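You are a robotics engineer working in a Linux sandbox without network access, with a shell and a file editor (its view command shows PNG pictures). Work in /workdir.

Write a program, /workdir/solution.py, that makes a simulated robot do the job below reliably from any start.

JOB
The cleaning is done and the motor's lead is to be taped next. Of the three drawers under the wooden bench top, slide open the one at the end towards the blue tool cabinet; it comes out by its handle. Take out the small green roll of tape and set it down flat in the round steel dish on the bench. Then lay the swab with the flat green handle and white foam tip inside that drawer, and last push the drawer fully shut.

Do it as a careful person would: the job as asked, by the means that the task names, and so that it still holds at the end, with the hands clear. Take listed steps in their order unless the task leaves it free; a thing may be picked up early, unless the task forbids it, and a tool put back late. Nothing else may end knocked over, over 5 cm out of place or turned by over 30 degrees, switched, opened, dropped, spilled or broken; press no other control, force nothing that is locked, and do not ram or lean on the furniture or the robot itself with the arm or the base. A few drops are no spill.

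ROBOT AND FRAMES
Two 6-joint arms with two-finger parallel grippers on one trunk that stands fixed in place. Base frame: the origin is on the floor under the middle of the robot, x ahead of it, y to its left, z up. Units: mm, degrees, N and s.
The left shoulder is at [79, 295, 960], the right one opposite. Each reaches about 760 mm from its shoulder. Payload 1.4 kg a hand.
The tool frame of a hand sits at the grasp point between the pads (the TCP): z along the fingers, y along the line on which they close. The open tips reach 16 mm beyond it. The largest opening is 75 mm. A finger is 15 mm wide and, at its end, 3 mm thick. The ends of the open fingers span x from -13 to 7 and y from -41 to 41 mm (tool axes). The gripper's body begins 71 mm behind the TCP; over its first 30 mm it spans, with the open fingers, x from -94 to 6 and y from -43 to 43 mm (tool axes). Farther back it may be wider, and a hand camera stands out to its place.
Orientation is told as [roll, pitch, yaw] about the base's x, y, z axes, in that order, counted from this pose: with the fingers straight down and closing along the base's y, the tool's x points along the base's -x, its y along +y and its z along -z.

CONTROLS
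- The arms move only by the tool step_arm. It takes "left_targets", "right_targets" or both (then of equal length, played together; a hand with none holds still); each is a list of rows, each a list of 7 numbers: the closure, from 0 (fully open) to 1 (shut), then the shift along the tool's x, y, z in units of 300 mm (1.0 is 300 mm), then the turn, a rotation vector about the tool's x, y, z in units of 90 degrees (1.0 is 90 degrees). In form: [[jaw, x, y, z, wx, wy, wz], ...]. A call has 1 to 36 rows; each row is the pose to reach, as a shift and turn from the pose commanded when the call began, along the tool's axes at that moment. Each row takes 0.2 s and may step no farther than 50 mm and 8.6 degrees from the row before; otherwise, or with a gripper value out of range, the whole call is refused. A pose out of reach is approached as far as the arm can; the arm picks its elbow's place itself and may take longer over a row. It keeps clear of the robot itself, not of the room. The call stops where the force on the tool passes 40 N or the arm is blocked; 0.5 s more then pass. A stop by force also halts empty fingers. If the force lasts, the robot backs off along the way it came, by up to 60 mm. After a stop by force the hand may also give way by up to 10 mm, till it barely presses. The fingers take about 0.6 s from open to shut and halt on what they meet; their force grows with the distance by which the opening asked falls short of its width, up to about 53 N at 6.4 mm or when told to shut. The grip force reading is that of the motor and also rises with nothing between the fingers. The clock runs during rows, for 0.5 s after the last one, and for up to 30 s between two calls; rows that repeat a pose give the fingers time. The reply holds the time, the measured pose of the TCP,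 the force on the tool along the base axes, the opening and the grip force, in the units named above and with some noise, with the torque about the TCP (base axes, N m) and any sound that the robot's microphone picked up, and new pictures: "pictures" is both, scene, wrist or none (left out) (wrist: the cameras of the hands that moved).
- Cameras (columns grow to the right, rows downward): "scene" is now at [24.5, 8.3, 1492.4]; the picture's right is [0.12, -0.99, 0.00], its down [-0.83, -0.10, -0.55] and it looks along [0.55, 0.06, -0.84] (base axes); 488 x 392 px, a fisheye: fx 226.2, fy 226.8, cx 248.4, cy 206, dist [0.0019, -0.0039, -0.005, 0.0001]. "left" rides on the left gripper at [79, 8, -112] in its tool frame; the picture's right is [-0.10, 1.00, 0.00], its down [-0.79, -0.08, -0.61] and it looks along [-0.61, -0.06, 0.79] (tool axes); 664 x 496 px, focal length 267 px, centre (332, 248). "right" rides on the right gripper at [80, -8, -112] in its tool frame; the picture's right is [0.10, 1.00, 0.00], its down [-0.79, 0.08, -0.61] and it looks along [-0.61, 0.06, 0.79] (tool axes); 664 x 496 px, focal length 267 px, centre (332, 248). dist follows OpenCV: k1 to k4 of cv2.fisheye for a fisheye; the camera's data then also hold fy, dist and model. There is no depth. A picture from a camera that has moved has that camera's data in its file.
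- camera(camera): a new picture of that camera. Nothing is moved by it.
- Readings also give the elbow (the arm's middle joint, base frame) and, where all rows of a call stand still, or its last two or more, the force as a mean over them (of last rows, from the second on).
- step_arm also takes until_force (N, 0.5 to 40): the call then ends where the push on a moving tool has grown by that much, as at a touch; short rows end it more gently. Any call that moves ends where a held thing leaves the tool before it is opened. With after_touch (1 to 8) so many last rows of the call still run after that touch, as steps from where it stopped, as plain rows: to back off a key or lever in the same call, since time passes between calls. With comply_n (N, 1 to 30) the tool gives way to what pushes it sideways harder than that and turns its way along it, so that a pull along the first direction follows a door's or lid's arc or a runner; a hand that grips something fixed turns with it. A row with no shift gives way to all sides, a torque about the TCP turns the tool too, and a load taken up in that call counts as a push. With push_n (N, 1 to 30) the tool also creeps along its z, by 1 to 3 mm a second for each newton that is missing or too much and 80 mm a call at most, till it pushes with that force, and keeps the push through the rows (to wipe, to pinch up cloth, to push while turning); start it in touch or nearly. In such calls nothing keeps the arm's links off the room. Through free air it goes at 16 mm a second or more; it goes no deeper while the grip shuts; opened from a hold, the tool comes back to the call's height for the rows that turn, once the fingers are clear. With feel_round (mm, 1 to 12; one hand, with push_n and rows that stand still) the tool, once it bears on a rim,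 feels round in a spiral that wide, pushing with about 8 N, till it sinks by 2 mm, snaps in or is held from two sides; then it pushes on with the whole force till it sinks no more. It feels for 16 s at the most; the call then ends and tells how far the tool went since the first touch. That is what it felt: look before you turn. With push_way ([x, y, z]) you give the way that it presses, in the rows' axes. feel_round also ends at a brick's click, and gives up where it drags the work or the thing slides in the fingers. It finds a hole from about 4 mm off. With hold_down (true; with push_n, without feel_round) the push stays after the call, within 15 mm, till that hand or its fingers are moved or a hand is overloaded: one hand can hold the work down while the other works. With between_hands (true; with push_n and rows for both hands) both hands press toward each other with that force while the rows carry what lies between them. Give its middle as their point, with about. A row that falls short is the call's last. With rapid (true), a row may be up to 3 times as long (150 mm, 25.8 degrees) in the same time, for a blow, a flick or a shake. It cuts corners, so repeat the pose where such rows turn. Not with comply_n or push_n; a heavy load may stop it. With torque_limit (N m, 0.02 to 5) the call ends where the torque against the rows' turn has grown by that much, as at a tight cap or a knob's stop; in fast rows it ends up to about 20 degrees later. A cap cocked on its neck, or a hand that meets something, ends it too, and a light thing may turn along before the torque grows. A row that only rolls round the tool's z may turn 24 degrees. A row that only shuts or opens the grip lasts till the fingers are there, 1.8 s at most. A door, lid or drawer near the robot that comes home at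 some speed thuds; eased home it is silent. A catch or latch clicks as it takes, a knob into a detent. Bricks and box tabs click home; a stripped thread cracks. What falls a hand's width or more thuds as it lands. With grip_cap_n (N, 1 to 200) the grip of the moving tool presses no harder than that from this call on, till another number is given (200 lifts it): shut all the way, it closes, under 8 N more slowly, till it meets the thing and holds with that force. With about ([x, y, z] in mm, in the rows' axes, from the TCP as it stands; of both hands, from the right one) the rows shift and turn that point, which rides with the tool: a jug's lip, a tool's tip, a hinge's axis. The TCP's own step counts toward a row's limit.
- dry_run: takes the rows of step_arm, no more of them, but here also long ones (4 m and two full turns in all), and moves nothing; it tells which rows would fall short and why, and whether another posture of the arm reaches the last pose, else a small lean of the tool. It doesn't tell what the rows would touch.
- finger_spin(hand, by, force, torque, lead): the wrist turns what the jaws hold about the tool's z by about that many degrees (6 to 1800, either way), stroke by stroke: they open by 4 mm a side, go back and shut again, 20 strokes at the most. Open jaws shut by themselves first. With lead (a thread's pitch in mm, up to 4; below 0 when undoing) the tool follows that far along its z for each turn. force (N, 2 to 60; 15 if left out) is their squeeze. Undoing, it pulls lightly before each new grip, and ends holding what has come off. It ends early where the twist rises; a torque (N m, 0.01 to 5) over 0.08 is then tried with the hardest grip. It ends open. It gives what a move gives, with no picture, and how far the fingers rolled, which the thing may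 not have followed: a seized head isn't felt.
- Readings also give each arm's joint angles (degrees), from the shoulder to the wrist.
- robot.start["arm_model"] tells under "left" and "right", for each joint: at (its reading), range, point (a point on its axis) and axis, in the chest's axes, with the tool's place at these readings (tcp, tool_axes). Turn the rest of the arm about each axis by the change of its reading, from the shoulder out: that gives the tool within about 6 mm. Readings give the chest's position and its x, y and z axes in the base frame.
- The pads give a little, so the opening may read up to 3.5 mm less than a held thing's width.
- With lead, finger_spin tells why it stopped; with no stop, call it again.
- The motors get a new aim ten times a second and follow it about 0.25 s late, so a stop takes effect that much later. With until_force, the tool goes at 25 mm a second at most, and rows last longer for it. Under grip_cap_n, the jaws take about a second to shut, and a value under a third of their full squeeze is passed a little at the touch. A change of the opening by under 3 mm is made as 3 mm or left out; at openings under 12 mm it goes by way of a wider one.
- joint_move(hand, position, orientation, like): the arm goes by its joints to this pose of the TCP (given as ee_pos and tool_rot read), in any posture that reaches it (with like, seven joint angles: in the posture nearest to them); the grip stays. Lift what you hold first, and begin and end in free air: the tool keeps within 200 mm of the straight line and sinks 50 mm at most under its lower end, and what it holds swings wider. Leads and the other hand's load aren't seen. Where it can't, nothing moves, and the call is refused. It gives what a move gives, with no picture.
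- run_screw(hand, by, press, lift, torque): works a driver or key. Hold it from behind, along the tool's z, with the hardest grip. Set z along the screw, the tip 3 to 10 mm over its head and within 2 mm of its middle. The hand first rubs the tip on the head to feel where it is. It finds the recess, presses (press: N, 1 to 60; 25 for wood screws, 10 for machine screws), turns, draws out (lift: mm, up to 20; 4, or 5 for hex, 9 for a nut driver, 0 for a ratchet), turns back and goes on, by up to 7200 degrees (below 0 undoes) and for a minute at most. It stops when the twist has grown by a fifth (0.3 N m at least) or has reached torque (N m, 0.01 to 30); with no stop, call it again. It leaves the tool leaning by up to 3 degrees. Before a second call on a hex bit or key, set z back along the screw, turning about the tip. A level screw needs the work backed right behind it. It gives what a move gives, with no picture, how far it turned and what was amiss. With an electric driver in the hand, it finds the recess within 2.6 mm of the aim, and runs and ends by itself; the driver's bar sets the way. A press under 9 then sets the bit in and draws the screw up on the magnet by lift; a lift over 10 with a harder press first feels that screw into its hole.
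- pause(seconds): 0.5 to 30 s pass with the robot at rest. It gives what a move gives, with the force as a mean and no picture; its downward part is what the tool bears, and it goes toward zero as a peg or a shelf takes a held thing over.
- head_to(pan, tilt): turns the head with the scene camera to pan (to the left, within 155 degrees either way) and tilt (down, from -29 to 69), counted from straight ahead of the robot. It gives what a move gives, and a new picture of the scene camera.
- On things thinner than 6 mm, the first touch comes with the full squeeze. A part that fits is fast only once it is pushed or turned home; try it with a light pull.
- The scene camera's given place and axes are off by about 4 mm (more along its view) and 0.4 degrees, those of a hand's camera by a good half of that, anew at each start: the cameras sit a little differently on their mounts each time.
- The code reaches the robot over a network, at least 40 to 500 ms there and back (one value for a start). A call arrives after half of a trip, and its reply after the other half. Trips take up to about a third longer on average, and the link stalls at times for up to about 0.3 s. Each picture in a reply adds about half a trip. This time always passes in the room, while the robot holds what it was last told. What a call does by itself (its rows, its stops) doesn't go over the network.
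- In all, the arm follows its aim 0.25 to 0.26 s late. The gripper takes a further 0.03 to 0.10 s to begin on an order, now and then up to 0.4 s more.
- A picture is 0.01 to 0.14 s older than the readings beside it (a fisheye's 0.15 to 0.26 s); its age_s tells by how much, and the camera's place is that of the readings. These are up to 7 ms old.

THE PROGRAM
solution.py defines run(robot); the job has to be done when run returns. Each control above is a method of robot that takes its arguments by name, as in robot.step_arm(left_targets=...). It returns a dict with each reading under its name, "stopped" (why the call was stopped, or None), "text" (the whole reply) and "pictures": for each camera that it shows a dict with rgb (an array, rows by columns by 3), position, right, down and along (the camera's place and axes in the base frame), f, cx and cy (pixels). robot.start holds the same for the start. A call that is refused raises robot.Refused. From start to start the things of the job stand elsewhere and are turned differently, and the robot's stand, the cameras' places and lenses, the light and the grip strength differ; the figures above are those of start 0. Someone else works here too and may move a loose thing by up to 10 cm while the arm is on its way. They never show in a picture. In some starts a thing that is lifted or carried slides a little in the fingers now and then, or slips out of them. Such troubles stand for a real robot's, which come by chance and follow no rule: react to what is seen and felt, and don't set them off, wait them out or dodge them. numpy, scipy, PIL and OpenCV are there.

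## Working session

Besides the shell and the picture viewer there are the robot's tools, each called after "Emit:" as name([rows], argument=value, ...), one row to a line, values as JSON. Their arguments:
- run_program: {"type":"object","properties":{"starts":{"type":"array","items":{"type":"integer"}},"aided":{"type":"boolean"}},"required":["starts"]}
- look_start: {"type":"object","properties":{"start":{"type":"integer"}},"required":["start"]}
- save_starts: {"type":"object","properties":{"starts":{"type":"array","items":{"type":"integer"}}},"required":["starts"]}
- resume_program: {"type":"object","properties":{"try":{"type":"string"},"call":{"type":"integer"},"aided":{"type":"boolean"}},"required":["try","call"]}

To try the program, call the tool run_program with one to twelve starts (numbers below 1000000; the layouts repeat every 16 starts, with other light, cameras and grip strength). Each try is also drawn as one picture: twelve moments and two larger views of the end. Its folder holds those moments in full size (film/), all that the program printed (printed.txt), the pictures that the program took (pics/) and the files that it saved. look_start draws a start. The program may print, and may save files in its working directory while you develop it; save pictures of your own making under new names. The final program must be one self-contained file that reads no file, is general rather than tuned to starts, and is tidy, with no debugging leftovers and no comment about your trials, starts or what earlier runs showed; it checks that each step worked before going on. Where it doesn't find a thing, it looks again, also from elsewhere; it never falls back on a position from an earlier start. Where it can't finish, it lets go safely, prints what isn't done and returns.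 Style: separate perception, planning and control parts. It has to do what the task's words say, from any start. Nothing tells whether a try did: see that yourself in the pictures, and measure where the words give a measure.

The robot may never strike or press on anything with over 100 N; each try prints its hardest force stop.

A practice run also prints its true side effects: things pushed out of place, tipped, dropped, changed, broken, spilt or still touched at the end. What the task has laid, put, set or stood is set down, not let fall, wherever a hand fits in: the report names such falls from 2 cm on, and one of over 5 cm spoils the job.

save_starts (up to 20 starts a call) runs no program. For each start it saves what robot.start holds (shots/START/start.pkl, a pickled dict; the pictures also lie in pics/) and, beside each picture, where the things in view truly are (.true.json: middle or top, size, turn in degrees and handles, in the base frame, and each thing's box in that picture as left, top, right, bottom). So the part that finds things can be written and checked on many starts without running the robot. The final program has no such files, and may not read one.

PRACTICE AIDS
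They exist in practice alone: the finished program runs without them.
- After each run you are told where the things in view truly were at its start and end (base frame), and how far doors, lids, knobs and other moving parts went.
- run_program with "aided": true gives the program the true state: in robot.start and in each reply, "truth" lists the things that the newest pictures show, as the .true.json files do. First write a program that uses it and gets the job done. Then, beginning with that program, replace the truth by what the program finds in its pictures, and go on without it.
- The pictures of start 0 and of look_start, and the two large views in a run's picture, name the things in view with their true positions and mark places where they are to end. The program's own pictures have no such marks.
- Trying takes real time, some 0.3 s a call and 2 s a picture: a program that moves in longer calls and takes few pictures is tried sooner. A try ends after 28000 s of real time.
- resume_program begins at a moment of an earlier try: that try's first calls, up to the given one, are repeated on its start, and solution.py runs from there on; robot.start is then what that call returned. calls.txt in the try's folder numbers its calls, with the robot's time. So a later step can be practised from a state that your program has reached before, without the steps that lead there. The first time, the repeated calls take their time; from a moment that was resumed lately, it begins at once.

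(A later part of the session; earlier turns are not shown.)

```bash
cd /workdir; sed -n 300,522p src/20_perception.py
```

```text
# Perception: the things and the clutter, from the head's camera
# ======================================================================================
# A thing's pose has its origin in the middle of where it is gripped. The swab's x points
# to its foam tip. The dish's origin is under its middle.

def bench_top_view(views, bench, height):
    return TopView(views, bench, bench.span, (BENCH_EDGE, BENCH_CLEAR_DEPTH + 120), BENCH_TOP + height)


def drawer_top_view(views, bench, opened, height):
    """The drawer's floor, as far as it is pulled out from under the bench top."""
    front = DRAWER_FRONT + DRAWER_PANEL - opened
    return TopView(views, bench, (-DRAWER_INNER_HALF, DRAWER_INNER_HALF),
                   (front, max(BENCH_EDGE + 40, front + 30)), DRAWER_FLOOR + height)


def find_dish(views, bench):
    """The pose of a grey disc of the dish's size with wood all round it, or None."""
    top = bench_top_view(views, bench, DISH_HEIGHT)
    grey = ramp(top.warmth, 0.27, 0.1) * ramp(top.warmth, -0.6, -0.35)
    dull = ramp(top.green, 0.25, 0.12)
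    score = (top.mean_under(np.maximum(grey * dull, 0.5 * (1 - dull)), annulus(33, DISH_RADIUS - 3), 80)
             - top.mean_under(1 - ramp(top.warmth, 0.1, 0.27), annulus(62, 78), 80, 0.35))
    merit, place = top.peak(score)
    return Pose(place - DISH_HEIGHT * UP, np.eye(3)) if merit > 0.45 else None


def green_share(top, full):
    """How green each place is, from 0 to 1; yellow does not count."""
    return ramp(top.green, 0.08, full) * ramp(top.warmth, 0.75, 0.5)


def green_patches(top):
    """Small top views around each green patch."""
    labels, _ = ndimage.label(ndimage.binary_opening(green_share(top, 0.22) > 0.5))
    margin = int(60 / top.step)
    return [top.cropped(tuple(slice(max(side.start - margin, 0), side.stop + margin) for side in box))
            for box in ndimage.find_objects(labels)]


def tape_match(top):
    """The merit and pose of the best green ring, half of which may be hidden."""
    green = green_share(top, 0.25)
    sides = np.ma.masked_invalid([top.mean_under(green, sector(17, TAPE_RADIUS, angle), 50, 0.3)
                                  for angle in range(0, 360, 60)])
    ring = np.where(sides.count(0) >= 3, (sides.min(0) + sides.mean(0)).filled(0) / 2, np.nan)
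    score = (ring - 0.8 * top.mean_under(green, annulus(42, 50), 50, 0.2)
             - 0.2 * top.mean_under(green, annulus(0, 9), 50, 0.2))
    merit, place = top.peak(score)
    return merit, Pose(place, np.eye(3))


def swab_match(top):
    """The merit and pose of the best green strip with a white end."""
    green = green_share(top, 0.35)
    around = np.nan_to_num(top.mean_under(top.light, annulus(22, 36), 36, 0.2), nan=9.0)
    white = ramp(top.light - around, 0.0, 0.3) * ramp(top.warmth, 0.3, 0.15) * (1 - green)
    marks = np.linspace(-SWAB_HALF, SWAB_NECK, 4)
    best = (-np.inf, None)
    for angle in range(0, 360, 5):
        def under(evidence, *sizes):
            return top.mean_under(evidence, strip(*sizes, angle), 80, 0.3)
        thirds = [under(green, start, end, 0, 4.5) for start, end in zip(marks, marks[1:])]
        score = (0.5 * np.min(thirds, 0) + 0.5 * np.mean(thirds, 0)
                 - 1.5 * under(green, -SWAB_HALF, SWAB_NECK, 16, 24)
                 + 0.4 * np.nan_to_num(under(white, SWAB_NECK + 3, SWAB_HALF - 3, 0, 7)))
        if np.nan_to_num(score, nan=-1.0).max() > best[0]:
            merit, place = top.peak(score)
            best = merit, Pose(place, top.bench.axes @ turn("z", angle))
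    return best


def find_likenesses(thing, views, bench, opened=0.0, strictness=1.0):
    """Poses of all that looks like a thing, on the bench top or in the drawer; the best comes first."""
    tops = [bench_top_view(views, bench, thing.seen_at)]
    if opened:
        tops += [drawer_top_view([view], bench, opened, thing.seen_at).walled(view.position, DRAWER_RIM)
                 for view in views]
    matches = [thing.match(patch) for top in tops for patch in green_patches(top)]
    return [pose.shifted((thing.rest - thing.seen_at) * UP)
            for merit, pose in sorted(matches, key=lambda match: -match[0])
            if merit > strictness * thing.least_match]


def find_thing(thing, view, bench, opened, decoys, strictness=1.0):
    """Likely poses of the tape or the swab; decoys are places of what only looks like it."""
    return [pose for pose in find_likenesses(thing, [view], bench, opened, strictness)
            if all(np.linalg.norm(pose.position - decoy) > 58.0 for decoy in decoys)]


@dataclass(frozen=True)
class Clutter:
    """Things on a level surface: the distance to them at each place, and their height."""
    top_view: TopView
    covered: np.ndarray
    height: float
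    shift: np.ndarray = 0.0     # of the surface since it was seen

    @cached_property
    def distances(self):
        if not self.covered.any():
            return np.full(self.covered.shape, 1000.0)
        return self.top_view.step * (ndimage.distance_transform_edt(~self.covered)
                                     - ndimage.distance_transform_edt(self.covered))

    def distance(self, points):
        nearest, beyond = self.top_view.look_up(self.distances, points - self.shift)
        outside = beyond > self.top_view.step
        sideways = np.where(outside, np.hypot(np.maximum(nearest, 0), beyond), nearest)
        return column_distance(sideways, points[..., 2] - self.height)

    def is_in_sight(self, points, radius):
        """Whether the surface was seen all round these points."""
        top = self.top_view
        return top.look_up(top.step * ndimage.distance_transform_edt(top.seen), points)[0] > radius

    def without(self, points, reach):
        """Leaves out the patch around these points of a thing."""
        cleared = np.min([radial_distance(self.top_view.points, point) for point in points], 0) < reach
        return replace(self, covered=ndimage.binary_opening(self.covered & ~cleared))


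def filled(mask):
    """A mask without specks, gaps and holes."""
    return ndimage.binary_fill_holes(ndimage.binary_closing(
        np.pad(ndimage.binary_opening(mask), 3), iterations=2))[3:-3, 3:-3]


def bench_clutter(views, bench):
    """Whatever on the bench top does not look like the wood around it."""
    top = bench_top_view(views, bench, 5.0)
    wood = np.nan_to_num(woodenness(top)) > 0.5
    weight = ndimage.gaussian_filter(np.float32(wood), 15.0)[..., None] + 1e-6
    usual = ndimage.gaussian_filter(np.where(wood[..., None], top.colours, 0), (15.0, 15.0, 0)) / weight
    odd = (np.abs(top.colours - usual) / [0.5, 0.2, 0.13]).max(-1) > 1
    left, right = bench.span
    inside = (top.v > BENCH_EDGE + 14) & (top.u > left + 14) & (top.u < right - 14)
    return Clutter(top, filled(odd & inside), BENCH_TOP + BENCH_CLUTTER_HEIGHT)


def drawer_clutter(views, bench, opened):
    """What is darker than the drawer's floor or of another colour; a blue roll of tape is low."""
    top = drawer_top_view(views, bench, opened, 8.0)
    front = top.v[0, 0]
    inside = (np.abs(top.u) < DRAWER_INNER_HALF - 35) & (top.v > front + 25)
    middle = inside & top.seen & (top.v < front + 170)
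    if not middle.any():
        return ()
    change = cv2.blur(top.colours, (3, 3)) - np.median(top.colours[middle], 0)
    dark = change[..., LIGHT] < -0.55
    odd = inside & (dark | (np.abs(change[..., WARMTH]) > 0.24) | (np.abs(change[..., GREEN]) > 0.075))
    blue = (change[..., WARMTH] < -0.12) & (change[..., GREEN] < -0.03) & ~dark
    merit, middle = top.peak(top.mean_under(blue, annulus(42, 54), 54))
    roll = radial_distance(top.points, middle) < (78.0 if merit > 0.5 else 0.0)
    tall = ndimage.binary_opening(filled(odd & ~roll), iterations=3)
    return (Clutter(top, filled(odd & roll), DRAWER_FLOOR + ROLL_HEIGHT),
            Clutter(top, tall, DRAWER_FLOOR + DRAWER_CLUTTER_HEIGHT))


# ======================================================================================
# Perception: close looks, from a hand's camera
# ======================================================================================
# An outline is a set of points of a thing, their outward directions in the picture, and
# a rule that tells how much a pixel looks like that part of the thing. The poses found
# are where the hand has to be read to meet the thing, whatever the arm's own errors.

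FREEDOMS, DROOP_LEVER = 9, 260.0


def outward(pixels):
    """Unit normals of a closed line of pixels."""
    normals = unit((np.roll(pixels, -1, 0) - np.roll(pixels, 1, 0))[:, ::-1] * [1, -1] + 1e-9)
    return normals * np.sign(np.sum(normals * (pixels - pixels.mean(0))))


def silhouette(view, pose, solid, count):
    """Points on the outline of a convex body, closer together where it bends."""
    pixels = view.project(pose.place(solid))
    corners = cv2.convexHull(np.float32(pixels), returnPoints=False)[:, 0]
    corners = np.append(corners, corners[0])
    edges = np.diff(pixels[corners], axis=0)
    lengths = np.linalg.norm(edges, axis=1)
    weights = np.append(0, np.cumsum(lengths * np.where(lengths < 0.1 * lengths.sum(), 3.0, 1.0)))
    marks = np.linspace(0, weights[-1], count, endpoint=False)
    points = np.stack([np.interp(marks, weights, axis) for axis in solid[corners].T], 1)
    normals = unit(edges[np.searchsorted(weights, marks, "right") - 1, ::-1] * [1, -1] + 1e-9)
    return points, normals * np.sign(np.sum(normals * view.project(pose.place(points))
                                            - normals * pixels.mean(0)))


def straight_edge(view, pose, middle, half, outside, count):
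    """Points on an edge that is told by its middle, half of its run and a step to its outside."""
    points = middle + np.outer(np.linspace(-1, 1, count + 2)[1:-1], half)
    start, end, beyond = view.project(pose.place([points[0], points[-1], points[0] + outside]))
    normal = unit((end - start)[::-1] * [1, -1] + 1e-9)
    return points, np.tile(normal * np.sign(normal @ (beyond - start)), (count, 1))


def colours_across(view, pixels, normals):
    """The colours just inside and just outside an edge."""
    return view.sample(pixels - 1.5 * normals), view.sample(pixels + 1.5 * normals)


def greenness(colours):
    """By how much green outdoes both red and blue."""
    return colours[..., GREEN] - np.abs(colours[..., WARMTH]) / 2


def tape_outline(view, pose):
    """Both edges of the green face in view, which pales in a glare, and the foot and sides of the wall."""
    face = np.copysign(TAPE_HEIGHT / 2, (view.position - pose.position) @ pose.axes[:, 2])
    rings = [circle(TAPE_RADIUS, face), circle(TAPE_CORE, face, 24)]
    wall, wall_normals = silhouette(view, pose, TAPE_SOLID, 48)
    low = np.abs(wall[:, 2] - face) > 1
    normals = np.vstack([sign * outward(view.project(pose.place(ring)))
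                         for ring, sign in zip(rings, (1, -1))] + [wall_normals[low]])

    def likeness(pixels):
        inner, outer = colours_across(view, pixels, normals)
        step, glare = inner - outer, ramp(inner[..., LIGHT], 5.1, 5.3)
        darker_wall = 0.5 * step[..., LIGHT] * ramp(outer[..., GREEN], 0.02, 0.12)
        bluer_sheen = -glare * step[..., WARMTH]
        contrast = np.max([greenness(inner) - greenness(outer), darker_wall, bluer_sheen], 0)
```

```bash
cd /workdir; sed -n 1,360p src/30_plan.py
```

```text
# ======================================================================================
# Planning: clearances and paths
# ======================================================================================

TUCKED_RADIUS = 440.0


def tucked(azimuth):
    """A posture with the hand high and near its shoulder."""
    return np.array([azimuth, 8.0, 92.0, 76.0, 0.0, 0.0])


def parked(side, azimuth=130.0):
    return tucked(azimuth if side == "left" else -azimuth)


def combinations(*choices):
    """All combinations of some choices, as one array for each of these."""
    return np.array(list(product(*choices)), float).T


def box_distance(points, low, high):
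    low, high = np.asarray(low, float), np.asarray(high, float)
    excess = np.abs(points - (low + high) / 2) - (high - low) / 2
    return np.linalg.norm(np.maximum(excess, 0), axis=-1) + np.minimum(excess.max(-1), 0)


def column_distance(sideways, above):
    """Distance to an upright body, from the distances to its side and to its top."""
    return (np.hypot(np.maximum(sideways, 0), np.maximum(above, 0))
            + np.minimum(np.maximum(sideways, above), 0))


def radial_distance(points, centre):
    return np.hypot(points[..., 0] - centre[0], points[..., 1] - centre[1])


@dataclass(frozen=True)
class World:
    """What an arm has to keep clear of."""
    postures: dict
    bench: Bench = None
    opened: float = 0.0
    clutter: tuple = ()
    dish: np.ndarray = None
    mishaps: tuple = ()     # tool poses at which something went wrong

    def with_drawer_at(self, opened):
        shift = (self.opened - opened) * self.bench.inward
        return replace(self, opened=opened, clutter=(
            self.clutter[0], *(replace(patch, shift=shift) for patch in self.clutter[1:])))

    def without(self, points, reach):
        return replace(self, clutter=tuple(patch.without(points, reach) for patch in self.clutter))

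    def mishap_costs(self, positions, axes):
        costs = np.zeros(positions.shape[:-1])
        for pose in self.mishaps:
            alike = np.einsum("...ij,ij->...", axes, pose.axes) > 1 + 2 * np.cos(np.radians(20.0))
            costs += 20.0 * (alike & (np.linalg.norm(positions - pose.position, axis=-1) < 40.0))
        return costs

    def furniture_distance(self, points, working=False):
        """Distance to the bench and its drawers. What works may touch the handle and the surfaces."""
        sink = 39.0 if working else 0.0
        local = self.bench.to_bench(points)
        left, right = self.bench.span
        front = DRAWER_FRONT - self.opened
        back = BENCH_EDGE + BENCH_DEPTH
        boxes = [([left, BENCH_EDGE, BENCH_UNDERSIDE], [right, back, BENCH_TOP - sink]),
                 ([left + 20, DRAWER_FRONT, 0], [right - 20, back, BENCH_UNDERSIDE]),
                 ([left, BENCH_CLEAR_DEPTH, 0], [right, back, 1300])]
        bars = [(-self.bench.end * DRAWER_PITCH * k, 0.0) for k in (1, 2)]
        bars += [] if working else [(0.0, -self.opened)]
        boxes += [([u - HANDLE_HALF - 6, v - 6, HANDLE_Z - 6],
                   [u + HANDLE_HALF + 6, v + DRAWER_FRONT, HANDLE_Z + 6]) for u, v in bars]
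        if self.opened > 0:
            outer, inner, low = DRAWER_HALF, DRAWER_INNER_HALF, DRAWER_BOTTOM
            boxes += [([-outer, front, low], [outer, front + DRAWER_PANEL, DRAWER_RIM]),
                      ([-outer, front, low], [-inner, DRAWER_FRONT, DRAWER_RIM]),
                      ([inner, front, low], [outer, DRAWER_FRONT, DRAWER_RIM]),
                      ([-outer, front, low], [outer, DRAWER_FRONT, DRAWER_FLOOR - sink])]
        return np.min([box_distance(local, *box) for box in boxes], 0)

    def things_distance(self, points):
        distance = np.full(points.shape[:-1], np.inf)
        for patch in self.clutter:
            distance = np.minimum(distance, patch.distance(points))
        if self.dish is not None:
            rise = np.clip((points[..., 2] - BENCH_TOP) / DISH_HEIGHT, 0, 1)
            wall = DISH_FLOOR_RADIUS + rise * (DISH_RADIUS - DISH_FLOOR_RADIUS)
            distance = np.minimum(distance, column_distance(
                np.abs(radial_distance(points, self.dish) - wall) - 1,
                points[..., 2] - BENCH_TOP - DISH_HEIGHT))
        return distance

    def robot_distance(self, side, points):
        """Distance to the trunk and to the other arm."""
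        other = SIDES[side == "left"]
        distances = [box_distance(points, *PLATE),
                     radial_distance(points, MAST_AT) - MAST_RADIUS,
                     column_distance(radial_distance(points, (0, 0)) - STAND_RADIUS,
                                     points[..., 2] - PLATE[0][2])]
        distances += [column_distance(radial_distance(points, base) - 50.0,
                                      np.abs(points[..., 2] - 930.0) - 70.0)
                      for base in SHOULDER.values()]
        centres, radii = body_balls(other, self.postures[other])
        large = radii > 4.0
        centres, radii = centres[large], np.maximum(radii[large], 20.0)
        squares = ((points**2).sum(-1)[..., None] - 2 * points @ centres.T + (centres**2).sum(-1))
        distances.append((np.sqrt(np.maximum(squares, 0)) - radii - 10.0).min(-1))
        return np.min(distances, 0)

    def unseen_distance(self, side, points):
        """Distance to the rest of the room: away from the bench, an arm stays drawn in."""
        left, right = self.bench.span
        in_work_place = -box_distance(self.bench.to_bench(points), [left - 200, -650, 0],
                                      [right + 200, BENCH_DEPTH, 2500])
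        return np.maximum(in_work_place, TUCKED_RADIUS - radial_distance(points, SHOULDER[side]))

    def clearances(self, side, postures, opening=FULL_OPENING, load=None, working=False):
        """Least distances of the arm, of the fingers and of a held thing to anything else."""
        joints, positions, axes = arm_frames(side, postures)
        links, link_radii = arm_balls(joints)
        hand, hand_radii = place_balls(hand_balls(side), positions, axes)
        body = np.concatenate([links[:, 3:], hand], 1)
        body_radii = np.concatenate([link_radii[3:], hand_radii])
        far, far_radii = body[:, 10:], body_radii[10:]
        to_upper_arm = (np.linalg.norm(far[:, :, None] - links[:, None, :6], axis=-1)
                        - far_radii[:, None] - link_radii[:6]).min((1, 2))

        def least(points, radii, may_touch):
            distance = np.minimum(self.robot_distance(side, points), self.things_distance(points))
            if self.bench is not None:
                distance = np.min([distance, self.furniture_distance(points, may_touch),
                                   self.unseen_distance(side, points)], 0)
            return (distance - radii).min(1)

        arm = np.minimum(least(body, body_radii, False), to_upper_arm)
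        fingers = least(*place_balls(finger_balls(opening), positions, axes), working)
        held = np.full(len(arm), np.inf)
        if load is not None:
            held = least(*place_balls(load, positions, axes), working)
        return arm, fingers, held


@dataclass(frozen=True)
class Router:
    """Finds clear ways for one arm."""
    world: World
    side: str
    opening: float = FULL_OPENING
    load: np.ndarray = None
    margin: float = 32.0

    def clearance(self, postures):
        return np.min(self.world.clearances(self.side, postures, self.opening, self.load), 0)

    @staticmethod
    def between(start, end):
        count = int(np.abs(end - start).max() / 2.0) + 2
        return np.linspace(start, end, count)

    def is_clear(self, path, ends):
        """Whether a path keeps the margin; next to its ends it may be as tight as they are."""
        needed = np.full(len(path), self.margin)
        for posture, room in ends:
            away = np.abs(path - posture).max(1)
            needed = np.minimum(needed, room - 3.0 + 0.5 * away)
        return bool(np.all(self.clearance(path) >= needed))

    def straight(self, poses):
        """Postures along straight lines through poses, or None where one is out of reach."""
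        parts = []
        for start, end in zip(poses, poses[1:]):
            distance, angle = start.gap(end)
            count = int(max(distance / 10.0, angle / 2.0)) + 2
            postures, room = solve_postures(self.side, *start.towards(end, np.linspace(0, 1, count)))
            tightest = room[1:-1].min(initial=np.inf)
            if tightest < min(6.0, *room[[0, -1]]) - 0.5 or np.abs(np.diff(postures, axis=0)).max() > 20:
                return None
            parts.append(postures)
        return np.vstack(parts)

    def direct(self, start, goal, ends):
        """A clear path that is straight for the tool or for the joints, perhaps higher up, or None."""
        first, last = pose_at(self.side, start), pose_at(self.side, goal)
        level = max(first.position[2], last.position[2])
        for lift in (None, 0.0, 50.0, 120.0):
            raised = [] if lift is None else [
                pose.shifted(UP * (level + lift - pose.position[2])) for pose in (first, last)]
            if all(room_at(self.side, pose) > 6.0 for pose in raised):
                path = self.straight([first, *raised, last])
                if path is not None and self.is_clear(path, ends):
                    return path
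            stops = [bounded(posture_for(self.side, pose), 32.0) for pose in raised]
            corners = bounded([start, *stops, goal])
            path = np.vstack([self.between(a, b) for a, b in zip(corners, corners[1:])])
            if self.is_clear(path, ends):
                return path
        return None

    def route(self, start, goal):
        """A clear path of postures: direct, by way of a tucked posture, or on a detour."""
        ends = [(posture, self.clearance(posture)[0]) for posture in (start, goal)]
        for stops in ([], [tucked(goal[0])], [tucked(start[0])]):
            corners = [start, *stops, goal]
            legs = [self.direct(a, b, ends) for a, b in zip(corners, corners[1:])]
            if all(leg is not None for leg in legs):
                return np.vstack(legs)
        return self.detour(start, goal, ends)

    def detour(self, start, goal, ends):
        """Grows a tree from each end until they meet, then cuts the corners."""
        random = np.random.default_rng(0)
        low = np.maximum(np.minimum(start, goal) - 50, POSTURE_MIN + 4)
        high = np.minimum(np.maximum(start, goal) + 50, POSTURE_MAX - 4)
        low[2] = max(low[2], 25.0)
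        trees = [[[start]], [[goal]]]

        def nearest(tree, posture):
            return min(tree, key=lambda branch: np.linalg.norm(branch[-1] - posture))

        def joins(a, b):
            return self.is_clear(self.between(a, b), ends)

        for count in range(900):
            grown, other = trees[count % 2], trees[1 - count % 2]
            aim = random.uniform(low, high)
            branch = nearest(grown, aim)
            step = branch[-1] + unit(aim - branch[-1]) * random.uniform(8.0, 45.0)
            step = bounded(np.clip(step, low, high))
            if not joins(branch[-1], step):
                continue
            grown.append(branch + [step])
            opposite = nearest(other, step)
            if joins(step, opposite[-1]):
                corners = branch + [step] + opposite[::-1]
                return self.shortened(corners[::-1] if count % 2 else corners, joins, random)
        return None

    def shortened(self, corners, joins, random):
        path = np.vstack([self.between(a, b) for a, b in zip(corners, corners[1:])])
        for _ in range(60):
            i, j = np.sort(random.integers(0, len(path), 2))
            if j - i > 2 and joins(path[i], path[j]):
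                path = np.vstack([path[:i], self.between(path[i], path[j]), path[j + 1:]])
        return path


# ======================================================================================
# Planning: the drawer
# ======================================================================================

HANDLE_OPENING, HANDLE_DEPTH, HANDLE_BACK_OFF, HANDLE_LOOK = 44.0, 4.0, 40.0, 70.0
TRAVELS, FULL_TRAVEL = (310.0, 290.0, 270.0, 250.0, 230.0), 328.0


def look_distance(opened):
    """How far from the handle a hand looks at it; an open drawer leaves less room."""
    return np.interp(opened, (0.0, 200.0), (HANDLE_LOOK, HANDLE_BACK_OFF))


@dataclass(frozen=True)
class Stroke:
    """A grip on the handle, told for the shut drawer, and how far out it is to leave the drawer."""
    side: str
    shut: Pose
    goal: float

    def pose(self, bench, opened):
        return self.shut.shifted(-opened * bench.inward)


def stroke_scores(world, side, positions, axes, goal):
    """The least room and clearance of grips on the handle, as they come, slide and leave."""
    stops = [(opened, 0.0) for opened in np.linspace(world.opened, goal, 5)]
    stops += [(opened, look_distance(opened)) for opened in (world.opened, goal)]
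    score = np.full(len(axes), np.inf)
    for opened, back in stops:
        moved = positions - opened * world.bench.inward - back * axes[:, :, 2]
        postures, room = solve_postures(side, moved, axes)
        live = (room > 5.0) & (score > 0)
        score[~live] = -1.0
        if live.any():
            arm, fingers, _ = replace(world, opened=opened).clearances(
                side, postures[live], HANDLE_OPENING, working=True)
            score[live] = np.min([score[live], room[live], arm - 14.0, 5.0 * fingers], 0)
    return score


def clears_stand(bench, opened):
    front = np.linspace(-1, 1, 9)[:, None] * [DRAWER_HALF, 0, 0] + [0, DRAWER_FRONT - opened, 0]
    return radial_distance(bench.to_base(front), (0, 0)).min() > STAND_RADIUS + 40


def plan_stroke(world, goals):
    """A grip on the handle that goes with the drawer to one of the goals, the farther the better."""
    bench = world.bench
    tilt, roll, swing = combinations(range(35, 80, 5), (-90, 90), range(-50, 51, 10))
    axes = tool_axes(bench.heading, tilt) @ turn("z", roll) @ turn("y", swing)
    positions = bench.handle(0.0) + HANDLE_DEPTH * axes[:, :, 2]
    along_bar = axes @ CAMERA_AXIS @ bench.axes[:, 0]
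    flaws = (0.1 * np.abs(swing) + 0.3 * np.abs(tilt - 60) + 20.0 * along_bar**2
             + world.mishap_costs(positions, axes))
    best = (-np.inf, None)
    for side, goal in product(SIDES, (goal for goal in goals if clears_stand(bench, goal))):
        score = stroke_scores(world, side, positions, axes, goal)
        beyond = positions + (18.0 - min(world.opened, goal)) * bench.inward - 12.0 * UP
        spare = solve_postures(side, beyond, axes)[1]
        merit = (np.minimum(score, 20.0) + (1.5 if goal else 3.0) * np.minimum(spare, 5.0)
                 + 0.25 * abs(goal - world.opened) - flaws)
        merit = np.where(score > 0, merit, -np.inf)
        index = merit.argmax()
        if merit[index] > best[0]:
            best = merit[index], Stroke(side, Pose(positions[index], axes[index]), goal)
    if best[1] is None:
        raise Setback("no arm can slide the drawer")
    return best[1]


# ======================================================================================
# Planning: taking things and setting them down
# ======================================================================================
# The tool comes straight down on a place, with its fingers closing on a level line. A
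# thing keeps its angle to the tool, so it is set down at about the tilt it was taken at.

TILTS = np.arange(-30.0, 66.0, 5.0)
HEADINGS = np.arange(0.0, 360.0, 15.0)
STRAIGHT_RISE, HOVERS = 35.0, (70.0, 90.0, 110.0, 130.0)
REACH_BANDS = (0.0, 400.0, 480.0, 540.0, 590.0, 630.0, 680.0)
LOWEST_VIEW = 72.0     # of a hand's camera over a thing; from lower down, glare hides its colour
RELEASE_GAP = 7.0      # by which the fingers part to let go
REST_COST, OTHER_GRIP_COST, AWKWARD_COST = 12.0, 25.0, 60.0


def tightness(room, ample):
    """A cost that sets in below an ample room and grows ever faster towards none."""
    return 18.0 * np.maximum(1 - room / ample, 0)**2


def share_in_sight(world, marks, positions, axes, least, most):
    """How much of the marks a hand's camera sees, past the drawer's walls and between two angles."""
    camera = (positions + axes @ CAMERA_AT)[:, None]
    sight_lines = marks - camera
    local = sight_lines @ axes
    angle = np.degrees(np.arctan2(-local[..., 0], local[..., 2]))
    at_rim = np.clip((DRAWER_RIM - camera[..., 2]) / np.minimum(sight_lines[..., 2], -1.0), 0, 1)
    u, v, z = np.moveaxis(world.bench.to_bench(camera + at_rim[..., None] * sight_lines), -1, 0)
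    past_walls = ((np.abs(u) < DRAWER_INNER_HALF - 4.0) & (v < BENCH_EDGE)
                  & (v > DRAWER_FRONT + DRAWER_PANEL + 4.0 - world.opened))
    return ((angle > least) & (angle < most) & (past_walls | (z > BENCH_TOP))).mean(1)


@dataclass(frozen=True)
class Station:
    """Where an arm takes a thing or sets it down, and the shifts to its first and last look before."""
    thing: Thing
    side: str
```

```bash
cd /workdir; sed -n 360,700p src/30_plan.py
```

```text
    side: str
    tool: Pose
    tilt: float
    place: np.ndarray
    hover: np.ndarray
    peek: np.ndarray
    is_goal: bool
    cost: float         # of all that is still to come for the thing


class Stations:
    """The cost of working at each of some places and headings, by arm, place and tilt."""

    def __init__(self, world, thing, places, headings, costs=0.0, margin=None, landmark=None, banks=0.0):
        """With a margin, which is wanted round the thing, they are its goal; else it is taken there."""
        self.world, self.thing, self.margin = world, thing, margin
        self.is_goal = margin is not None
        self.marks = landmark if self.is_goal else thing.marks
        self.opening = thing.width + RELEASE_GAP if self.is_goal else thing.opening
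        self.places = np.broadcast_to(places, (len(headings), 3))
        self.headings = headings
        self.axes = tool_axes(headings[:, None], TILTS, np.reshape(banks, (-1, 1)))
        self.positions = self.places[:, None] - self.axes @ thing.gripped_at
        surface = self.places[:, 2:] - thing.rest
        self.positions[..., 2] += np.maximum(surface + 1.0 - self.lowest(finger_balls(self.opening)), 0)
        shortfall = np.maximum(surface + 2.0 - self.lowest(hand_balls("left")), 0)
        self.positions[..., 2] += shortfall
        self.cost, self.hover = map(np.array, zip(*(self.rate(side) for side in SIDES)))
        self.cost += np.reshape(costs, (-1, 1)) + 0.06 * shortfall**2
        self.cost += world.mishap_costs(self.positions, self.axes)
        self.cost[:, (TILTS < thing.least_tilt) | (shortfall > (30.0 if self.is_goal else 2.0))] = np.inf

    def lowest(self, balls):
        return (self.axes[..., 2, :] @ balls[:, :3].T - balls[:, 3]).min(-1) + self.positions[..., 2]

    def rise(self, indices, height):
        """Shifts from tool poses to above them; on the bench top the hand also draws back."""
        on_top = self.places[indices // len(TILTS), 2:] > BENCH_TOP
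        ahead = self.axes.reshape(-1, 3, 3)[indices, :, 2] * [1, 1, 0]
        return height * UP - 0.7 * max(height - STRAIGHT_RISE, 0) * on_top * ahead

    def rate(self, side):
        """For one arm, the cost of each tool pose and the least height above it that is clear."""
        positions, axes = self.positions.reshape(-1, 3), self.axes.reshape(-1, 3, 3)
        postures, room = solve_postures(side, positions, axes)
        cost = (tightness(room, 24.0) + 0.06 * np.abs(np.tile(TILTS, len(self.places)))
                + 0.015 * np.abs(postures[:, 4:]).sum(1))
        hover = np.zeros(len(cost))
        live = np.flatnonzero(room > 3.0)
        for height in (0.0, STRAIGHT_RISE, *HOVERS):
            if not len(live):
                break
            rise = self.rise(live, height)
            postures, room = solve_postures(side, positions[live] + rise, axes[live])
            working = height <= STRAIGHT_RISE
            arm, fingers, _ = self.world.clearances(side, postures, self.opening, working=working)
            held = self.held_clearance(live, rise, working)
            clear = (room > 1.0) & (arm > 1.0) & (fingers > -3.0) & (held > -3.0)
            if working:
                cost[live] += (tightness(arm, 26.0)
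                               + tightness(fingers + 3.0, 26.0 if self.marks is None else 13.0)
                               + 0.5 * np.maximum((self.margin or 0.0) - held, 0))
            if height == STRAIGHT_RISE and not self.is_goal:
                cost[live] += 25.0 * np.maximum(0.9 - self.share_seen(live, rise), 0)
            ready = clear & (not working) & (np.min([arm, fingers, held], 0) > 22.0)
            ready[ready] = self.share_seen(live[ready], rise[ready]) >= (0.5 if self.is_goal else 0.8)
            hover[live[ready]] = height
            live = live[clear & ~ready]
        shape = self.positions.shape[:2]
        return np.where(hover > 0, cost + 0.02 * hover, np.inf).reshape(shape), hover.reshape(shape)

    def spread(self, points, indices):
        """Points of the thing at the places of these tool poses."""
        place = indices // len(TILTS)
        return self.places[place, None] + points @ np.swapaxes(turn("z", self.headings[place]), 1, 2)

    def held_clearance(self, indices, rise, working):
        if not self.is_goal:
            return np.full(len(indices), np.inf)
        points = self.spread(self.thing.balls[:, :3], indices) + rise[:, None]
        distance = np.minimum(self.world.furniture_distance(points, working),
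                              self.world.things_distance(points))
        return (distance - self.thing.balls[:, 3]).min(1)

    def share_seen(self, indices, rise):
        """How much of the marks the hand's camera sees; at the goal, the load hides the farther part."""
        if self.marks is None or not len(indices):
            return np.ones(len(indices))
        return share_in_sight(self.world, self.spread(self.marks, indices),
                              self.positions.reshape(-1, 3)[indices] + rise,
                              self.axes.reshape(-1, 3, 3)[indices], -2.0, 21.0 if self.is_goal else 50.0)

    def cheapest(self, surcharge):
        """The station that costs least, with a surcharge by arm, place and tilt."""
        total = self.cost + surcharge
        side, place, tilt = np.unravel_index(total.argmin(), total.shape)
        index = np.array([place * len(TILTS) + tilt])
        hover = self.rise(index, self.hover[side, place, tilt])[0]
        tool = Pose(self.positions[place, tilt], self.axes[place, tilt])
        camera = tool.place(CAMERA_AT)[2] - self.places[place, 2]
        peeks = np.outer(np.arange(max(self.thing.headroom, LOWEST_VIEW - camera), hover[2], 8.0), UP)
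        peek = next((rise for rise in peeks if self.share_seen(index, rise)[0] > 0.85), hover)
        return Station(self.thing, SIDES[side], tool, TILTS[tilt], self.places[place], hover, peek,
                       self.is_goal, total.min())


def taking_stations(world, thing, pose):
    """The swab may be gripped off its middle. The pads turn it straight, and a leaning tape too."""
    if thing.is_round:
        headings = HEADINGS + heading_of(pose.axes[:, 1])
        askew = np.abs(direction(headings + 90.0) @ pose.axes[:, 2])
        return Stations(world, thing, pose.position, headings, np.where(askew < 0.3, 80 * askew, np.inf))
    angles = range(-thing.most_askew, thing.most_askew + 1, 12)
    along, askew, about = combinations(range(-45, 46, 15), angles, (0, 180))
    costs = 0.02 * askew**2 + 0.4 * np.abs(along) + 30.0 * (along > 20)
    return Stations(world, thing, pose.position + np.outer(along, pose.axes[:, 0]),
                    heading_of(pose.axes[:, 0]) + askew + about, costs)


def dish_stations(world, thing):
    """In the middle of the dish if it can be, else nearer to the robot."""
    nearer, headings = combinations((0, 5, 10), HEADINGS)
    shoulder = min(SHOULDER.values(), key=lambda base: radial_distance(base, world.dish))
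    places = (world.dish + np.outer(nearer, direction(heading_of(shoulder - world.dish)))
              + (DISH_FLOOR + thing.rest) * UP)
    rim = circle(DISH_RADIUS, DISH_HEIGHT - DISH_FLOOR - thing.rest, 16)
    return Stations(world, thing, places, headings, 0.3 * nearer, margin=5.0, landmark=rim)


def drawer_floor(world, thing, step):
    """A grid of places for a thing on the part of the drawer's floor that is pulled out."""
    front = DRAWER_FRONT + DRAWER_PANEL - world.opened
    grid = product(np.arange(-160.0, 161.0, step), np.arange(front + 48, -30.0, step))
    return world.bench.to_base(np.reshape([(u, v, DRAWER_FLOOR + thing.rest) for u, v in grid], (-1, 3)))


def free_space(world, thing, places, headings):
    points = places[:, None] + thing.balls[:, :3] @ np.swapaxes(turn("z", headings), 1, 2)
    distance = np.minimum(world.furniture_distance(points, True), world.things_distance(points))
    return (distance - thing.balls[:, 3]).min(1)


def drawer_stations(world, thing):
    """On the freest parts of the drawer's floor, at each of some distances from each shoulder."""
    grid = drawer_floor(world, thing, 15.0)
    places = np.repeat(grid, len(HEADINGS) // 2, 0)
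    headings = np.tile(HEADINGS[HEADINGS < 180], len(grid)) + world.bench.heading
    free = np.minimum(free_space(world, thing, places, headings), 36.0)
    merit = free + np.random.default_rng(0).uniform(0, 10, len(free))
    best = set()
    for base, (near, far) in product(SHOULDER.values(), zip(REACH_BANDS, REACH_BANDS[1:])):
        reach = radial_distance(places, base)
        band = np.flatnonzero((free > 3.0) & (reach >= near) & (reach < far))
        best.update(band[np.argsort(-merit[band])[:16]])
    if not best:
        raise Setback(f"the drawer has no room for the {thing.name}")
    best, about, banks = combinations(best, (0, 180), (0, -30, 30)).astype(int)
    return Stations(world, thing, places[best], headings[best] + about, 0.25 * np.abs(banks),
                    margin=36.0, banks=banks)


def resting_places(world, thing):
    """Free places near each arm and near both: on the bench top, for the tape also in the drawer."""
    left, right = world.bench.span
    grid = product(np.arange(left + 75, right - 74, 45.0), np.arange(BENCH_EDGE + 46, 340.0, 45.0))
    on_top = world.bench.to_base([(u, v, BENCH_TOP + thing.rest) for u, v in grid])
    surfaces = [(on_top[world.clutter[0].is_in_sight(on_top, 70.0)], 7, 25.0)]
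    surfaces += [(drawer_floor(world, thing, 12.0), 2, 9.0)] if thing.is_round else []
    chosen = []
    for places, count, margin in surfaces:
        free = np.min([free_space(world, thing, places, np.full(len(places), heading))
                       for heading in (0.0, 45.0, 90.0, 135.0)], 0)
        places = places[free > margin]
        reaches = [radial_distance(places, base) for base in SHOULDER.values()]
        for miss in (*(np.abs(reach - 450.0) for reach in reaches), np.maximum(*reaches)):
            chosen += list(places[np.argsort(miss)[:count]])
    return np.unique(np.reshape(chosen, (-1, 3)), axis=0)


class Itinerary:
    """How a thing gets to its goal: with one grip if that does well, else by way of rests,
    where another grip or the other arm takes over."""

    def __init__(self, world, thing):
        world = replace(world, postures={side: parked(side) for side in SIDES})
        self.world, self.thing = world, thing
        self.goal = (dish_stations if thing.is_round else drawer_stations)(world, thing)
        self.ends = [(self.goal, np.zeros((len(self.goal.places), 1)))]

    def slant_costs(self, level_at):
        """By the tool's tilt at which the thing is level, and that at which it is set down."""
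        slant = np.abs(np.subtract.outer(level_at, TILTS)) / self.thing.most_slant
        return np.where(slant < 1.01, 14.0 * slant**2, np.inf)

    def costs_in_hand(self, stations, normal=UP):
        """The cost still to come after taking the thing at these stations, by arm, place and tilt."""
        setting = np.min([(ends.cost + onward).min(1) for ends, onward in self.ends], 0)
        slant_costs = self.slant_costs(levelling_tilt(stations.axes, normal))
        return (slant_costs + setting[:, None, None]).min(-1)

    def add_rests(self):
        """Lets a leg also end at a rest, at the cost of taking the thing on from there."""
        places, count = resting_places(self.world, self.thing), len(HEADINGS)
        if len(self.ends) > 1 or not len(places):
            return
        headings = np.tile(HEADINGS, len(places))
        rests = Stations(self.world, self.thing, np.repeat(places, count, 0), headings)
        alike = count if self.thing.is_round else 2
        for _ in range(2):
            taking = (rests.cost + self.costs_in_hand(rests)).min((0, 2))
            taking = taking.reshape(len(places), alike, -1)
            onward = np.broadcast_to(taking.min(1, keepdims=True), taking.shape)
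            self.ends[1:] = [(rests, REST_COST + onward.reshape(-1, 1))]

    def settle(self, choose):
        """The chosen station or None; rests are weighed only where going straight is costly."""
        station = choose()
        if station.cost > REST_COST + 22.0:
            self.add_rests()
            station = choose()
        return station if np.isfinite(station.cost) else None

    def taking(self, pose, limit=np.inf):
        """The station at which to take the thing; None if there is none, or surely none under a cost."""
        takes = taking_stations(self.world, self.thing, pose)
        if takes.cost.min() + self.goal.cost.min() >= limit:
            return None
        return self.settle(lambda: takes.cheapest(self.costs_in_hand(takes, pose.axes[:, 2])))

    def setting(self, side, hold):
        """The station at which to set the thing down, or None."""
        other_arm = np.where(np.array(SIDES) == side, 0, np.inf)
        surcharge = other_arm[:, None, None] + self.slant_costs(levelling_tilt(np.eye(3), hold.axes[:, 2]))
        return self.settle(lambda: min(
            (stations.cheapest(surcharge + onward) for stations, onward in self.ends),
            key=lambda station: station.cost))


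def plan_taking(world, thing, pose):
    """The station at which to take a thing, or None. Another grip has to be clearly better."""
    if not thing.lies_flat(pose):       # it rests on the clutter, and seems to be part of it
        return Itinerary(world.without([pose.position], 85.0), thing).taking(pose)
    best = Itinerary(world, thing).taking(pose)
    for other in OTHER_GRIPS[thing]:
        limit = best.cost - OTHER_GRIP_COST if best else np.inf
        station = limit > 0 and Itinerary(world, other).taking(pose, limit)
        if station and station.cost < limit:
            best = replace(station, cost=station.cost + OTHER_GRIP_COST)
    return best


def plan_access(world, thing, pose, station):
    """A stroke after which a thing in the drawer is clearly easier to take than now, or None."""
    least, stroke = station.cost - 5.0 if station else np.inf, None
    if pose.position[2] > DRAWER_RIM or least < AWKWARD_COST:
        return None
    for goal in (FULL_TRAVEL, max(world.opened - 35.0, min(TRAVELS))):
        if abs(goal - world.opened) <= 10.0:
            continue
        moved = pose.shifted((world.opened - goal) * world.bench.inward)
        other = plan_taking(world.with_drawer_at(goal), thing, moved)
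        if other and other.cost < least:
            with suppress(Setback):
                stroke, least = plan_stroke(world, [goal]), other.cost
    return stroke


def within_reach(side, tool, rise=0.0):
    """The pose, tilted further if the arm would be stretched there or at a rise above it."""
    more = np.arange(0.0, 20.0, 0.5)
    across = direction(heading_of(tool.position - SHOULDER[side]) - 90.0)
    axes = rotation_matrix(np.outer(more, across)) @ tool.axes
    room = np.minimum(*(solve_postures(side, tool.position + shift, axes)[1] for shift in (0.0, rise)))
    return Pose(tool.position, axes[(tightness(room, 10.0) + 1.2 * more).argmin()])


def first_look(world, station, pose):
    """A posture at or near a station's hover in which the thing lies well inside the hand's picture."""
    thing = station.thing
    back, up, nod = combinations((0, 20, 40, 60), (0, 25, 50), (0, 10, 20))
    heading = heading_of(station.tool.axes[:, 1]) - 90.0
    hover = station.tool.position + station.hover
    positions = hover - np.outer(back, direction(heading)) + np.outer(up, UP)
    axes = tool_axes(heading, station.tilt - nod)
    postures, room = solve_postures(station.side, positions, axes)
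    clear = (room > 6.0) & (np.min(world.clearances(station.side, postures, thing.opening), 0) > 22.0)
    seen = share_in_sight(world, pose.place(thing.marks), positions, axes, 6.0, 45.0)
    cost = 0.03 * (back + up) + 0.08 * nod - 10.0 * seen
    return postures[np.where(clear | (back + up + nod == 0), cost, np.inf).argmin()]


def hovering(station, aim):
    return within_reach(station.side, aim.shifted(station.hover))


def taking_pose(station, planned, sighting):
    """The station's tool pose, carried over from the thing's planned pose to where it is sighted."""
    spin = sighting.pose.axes @ planned.axes.T
    tool = Pose(sighting.pose.position + spin @ (station.tool.position - planned.position),
                sighting.skew @ spin @ station.tool.axes)
    return within_reach(station.side, tool, station.peek)


def straightened(pose, station):
    """The pose of a thing once the pads have turned it straight about the station's place."""
    axis, closing = pose.axes[:, 2 if station.thing.is_round else 0], station.tool.axes[:, 1]
    spin = np.degrees(np.arcsin(axis @ closing)) * unit(np.cross(closing, axis))
    return pose.turned(rotation_matrix(spin), station.place)


def setting_pose(station, hold, shift, skew):
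    """The tool pose at which a held thing just meets the surface at the station's place, as shifted."""
    thing, axes = station.thing, station.tool.axes
    lowest = (hold.place(thing.balls[:, :3]) @ axes[2] - thing.balls[:, 3]).min()
    position = station.place - axes @ hold.position
    position[2] = max(station.place[2] - thing.rest - lowest, station.tool.position[2])
    return within_reach(station.side, Pose(position + shift, skew @ axes))


def above_dish(station, aim):
    """The pose over the aim in which the tape clears the rim and the camera still looks down on it."""
    camera = station.tool.place(CAMERA_AT)[2] - BENCH_TOP
    rise = max(DISH_HEIGHT + 12.0, DISH_HEIGHT + 30.0 - camera)
    return within_reach(station.side, aim.shifted(rise * UP))


def plan_lookout(world, place):
    """An arm and a posture in which its camera looks at a place from well above it."""
    heading, tilt, back, height = combinations(HEADINGS, (20, 35, 50), (0, 70, 140), (900, 980))
    axes = tool_axes(heading, tilt)
    positions = place * [1, 1, 0] - back[:, None] * direction(heading) + np.outer(height, UP)
    sight_lines = np.einsum("ni,nij->nj", place - positions, axes) - CAMERA_AT
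    off_centre = np.abs(np.degrees(np.arctan2(-sight_lines[:, 0], sight_lines[:, 2])) - 15.0)
    best = (np.inf, None)
    for side in SIDES:
        postures, room = solve_postures(side, positions, axes)
        clear = (room > 15.0) & (np.min(world.clearances(side, postures), 0) > 35.0)
        cost = np.where(clear, off_centre + 0.05 * back + 0.05 * np.abs(postures[:, 5]), np.inf)
        if cost.min() < best[0]:
            best = cost.min(), (side, postures[cost.argmin()])
    return best[1]
```

```bash
cd /workdir; cat src/50_control.py
```

```text
# ======================================================================================
# Control
# ======================================================================================
# The joints are soft and stick: each comes to rest short of its command, by an amount
# that depends on which way it was turning. Commands therefore lead the aim.

LEAD_FORWARD = np.array([0.3, 0.55, 0.45, 0.4, 0.25, 0.3])
LEAD_BACKWARD = np.array([0.3, 0.9, 1.0, 0.4, 0.25, 0.3])
LEAD_AGAINST_SAG = np.array([0.0, -0.9, -1.0, 0.0, 0.0, 0.0])
GRIP_FORCE = 30.0
MOST_ROWS = 36


class Arm:
    """One arm: turns poses into rows and keeps track of what it was told and where it is."""

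    def __init__(self, robot, side):
        self.robot, self.side = robot, side
        self.reply = robot.start
        self.command = self.pose
        self.command_is_known = False
        self.opening_asked = FULL_OPENING
        self.way_out = []       # poses through which it leaves the tight place it is in

    def reading(self, name):
        return self.reply[f"{self.side}_{name}"]

    @property
    def pose(self):
        angles = Rotation.from_euler("xyz", self.reading("tool_rot"), degrees=True)
        return Pose(np.array(self.reading("ee_pos")), angles.as_matrix() @ FINGERS_DOWN)

    @property
    def posture(self):
        return posture_for(self.side, self.pose)

    @property
    def opening(self):
        return self.reading("opening")

    @property
    def is_loaded(self):
        return self.opening_asked == 0 and self.opening > 4.0

    def grips(self, width, widest=None):
        return self.is_loaded and width - 6.0 < self.opening < (widest or width) + 4.0

    @property
    def is_borne(self):
        return self.reading("wrist_force")[2] > 9.0

    def rows(self, poses):
        closure = float(np.clip(1 - self.opening_asked / FULL_OPENING, 0, 1))
        back = self.command.axes.T
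        return [[closure, *map(float, back @ (pose.position - self.command.position) / 300.0),
                 *map(float, rotation_vector(back @ pose.axes) / 90.0)] for pose in poses]

    def send(self, poses, **options):
        """One call through these poses; tells whether it was stopped on the way."""
        self.reply = self.robot.step_arm(**{f"{self.side}_targets": self.rows(poses)},
                                         pictures="none", **options)
        if "out of reach" in self.reply["text"]:
            self.command_is_known = False
            if self.pose.gap(poses[-1])[0] > 25.0:
                self.command = self.pose
                raise Setback(f"the {self.side} arm does not reach")
        if "left the tool" in (self.reply["stopped"] or ""):
            self.opening_asked = max(self.opening, 20.0)
        if self.reply["stopped"]:
            self.command, self.command_is_known = self.pose, False
            return True
        self.command = poses[-1]
        return False

    def follow(self, poses):
        """Goes through poses, a row each, in as few calls as may be."""
        while poses:
            count = min(MOST_ROWS, len(poses))
            while count > 1 and max(self.command.gap(pose)[1] for pose in poses[:count]) > 150:
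                count -= 1
            if self.send(poses[:count]):
                nearly_there = self.pose.gap(poses[count - 1])[0] < 20.0
                if not (nearly_there and "blocked" in self.reply["stopped"]):
                    raise Setback(f"the {self.side} arm was stopped on its way")
            poses = poses[count:]

    def line_to(self, goal, step):
        """Rows on the straight way; shoulder and elbow turn slowly, or a stretched arm would swing."""
        distance, angle = self.command.gap(goal)
        bend = np.abs(posture_for(self.side, goal) - posture_for(self.side, self.command))[1:3].max()
        count = int(max(distance / step, angle / 6.0, bend / 1.5)) + 1
        return list(map(Pose, *self.command.towards(goal, np.arange(1, count + 1) / count)))

    def slide(self, goal, step=20.0):
        self.follow(self.line_to(goal, step))

    def press(self, goal, force, step=3.0):
        """Goes slowly towards a goal, as far as it reaches; tells whether the force stopped it."""
        def is_reached(pose):
            posture = posture_for(self.side, pose)
            return np.abs(posture - bounded(posture)).max() < 1.0

        poses = list(takewhile(is_reached, self.line_to(goal, step)))[:MOST_ROWS]
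        return bool(poses) and self.send(poses, until_force=force)

    def travel(self, path, step=36.0):
        """Follows a path of postures, rather above than below it, starting and ending gently."""
        self.settle_command()
        path = np.vstack([posture_for(self.side, self.command), bounded(path[1:] + LEAD_AGAINST_SAG)])
        _, positions, axes = arm_frames(self.side, path)
        shifts = np.linalg.norm(np.diff(positions, axis=0), axis=1) / step
        turns = np.linalg.norm(rotation_vector(np.swapaxes(axes[:-1], 1, 2) @ axes[1:]), axis=1)
        swings = np.abs(np.diff(path, axis=0)).max(1)
        progress = np.append(0, np.cumsum(np.max([shifts, turns / 7.5, swings / 9.0], 0) + 1e-9))
        paces = np.r_[0.4, 0.8, np.ones(max(int(progress[-1]) - 2, 0)), 0.8, 0.6, 0.4, 0.25, 0.1]
        marks = np.cumsum(paces) / paces.sum() * progress[-1]
        rows = np.stack([np.interp(marks, progress, joint) for joint in path.T], 1)
        _, positions, axes = arm_frames(self.side, rows)
        self.follow(list(map(Pose, positions, axes)))

    def settle_command(self):
        """In free air, tells the arm a pose outright if its command is in doubt or far off."""
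        distance, angle = self.pose.gap(self.command)
        if not self.command_is_known or distance > 22.0 or angle > 3.5:
            pose, self.command_is_known = self.pose, True
            with suppress(self.robot.Refused):
                self.reply = self.robot.joint_move(
                    hand=self.side, position=self.reading("ee_pos"),
                    orientation=self.reading("tool_rot"), like=self.reading("joint angles"))
                self.command = pose

    def lead(self, goal):
        """The command that brings each joint to where it is at the goal."""
        aim, now = posture_for(self.side, goal), self.posture
        commanded = posture_for(self.side, self.command)
        sense = np.sign(aim - now)
        least = np.where(sense > 0, LEAD_FORWARD, LEAD_BACKWARD)
        push = sense * np.clip(sense * (commanded - now), least, 2.5 * least)
        return pose_at(self.side, bounded(np.where(np.abs(aim - now) > 0.08, aim + push, commanded)))

    def reach(self, goal, within=1.5, height_within=4.0, step=15.0):
        """Goes straight to a pose nearby and corrects until the arm reads it."""
        for _ in range(4):
            miss = goal.position - self.pose.position
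            is_aligned = self.pose.gap(goal)[1] < 2.5
            if is_aligned and np.hypot(*miss[:2]) < within and abs(miss[2]) < height_within:
                return
            self.slide(self.lead(goal), step)

    def lower(self, goal, beyond, near=12.0, step=7.0):
        """Goes down to a goal and a little beyond, in steps once it is near, until it is held up.

        Returns how far before the goal that was, or None if it met nothing."""
        def short():
            return self.pose.position[2] - goal.position[2]

        stalls = 0
        while stalls < 2:
            before = short()
            if before < -beyond:
                return None
            advance = max(step, before - near) + 0.6 * step * stalls
            if self.send(self.line_to(self.lead(goal.shifted((before - advance) * UP)), 10.0)):
                break
            stalls = stalls + 1 + self.is_borne if before - short() < 0.25 * step else 0
        return short()

    def ease_off(self):
        """Takes the press off what the hand bears on."""
        self.slide(self.pose)

    def picture(self):
        """A picture from the hand, once the soft joints have come to rest."""
        self.reply = self.robot.pause(seconds=1.2)
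        return self.robot.camera(camera=self.side)["pictures"][self.side]

    def set_opening(self, opening):
        self.opening_asked = opening
        self.send([self.command] * 3, grip_cap_n=GRIP_FORCE)

    def back_out(self):
        while self.way_out:
            self.slide(self.lead(self.way_out.pop()), 15.0)
```

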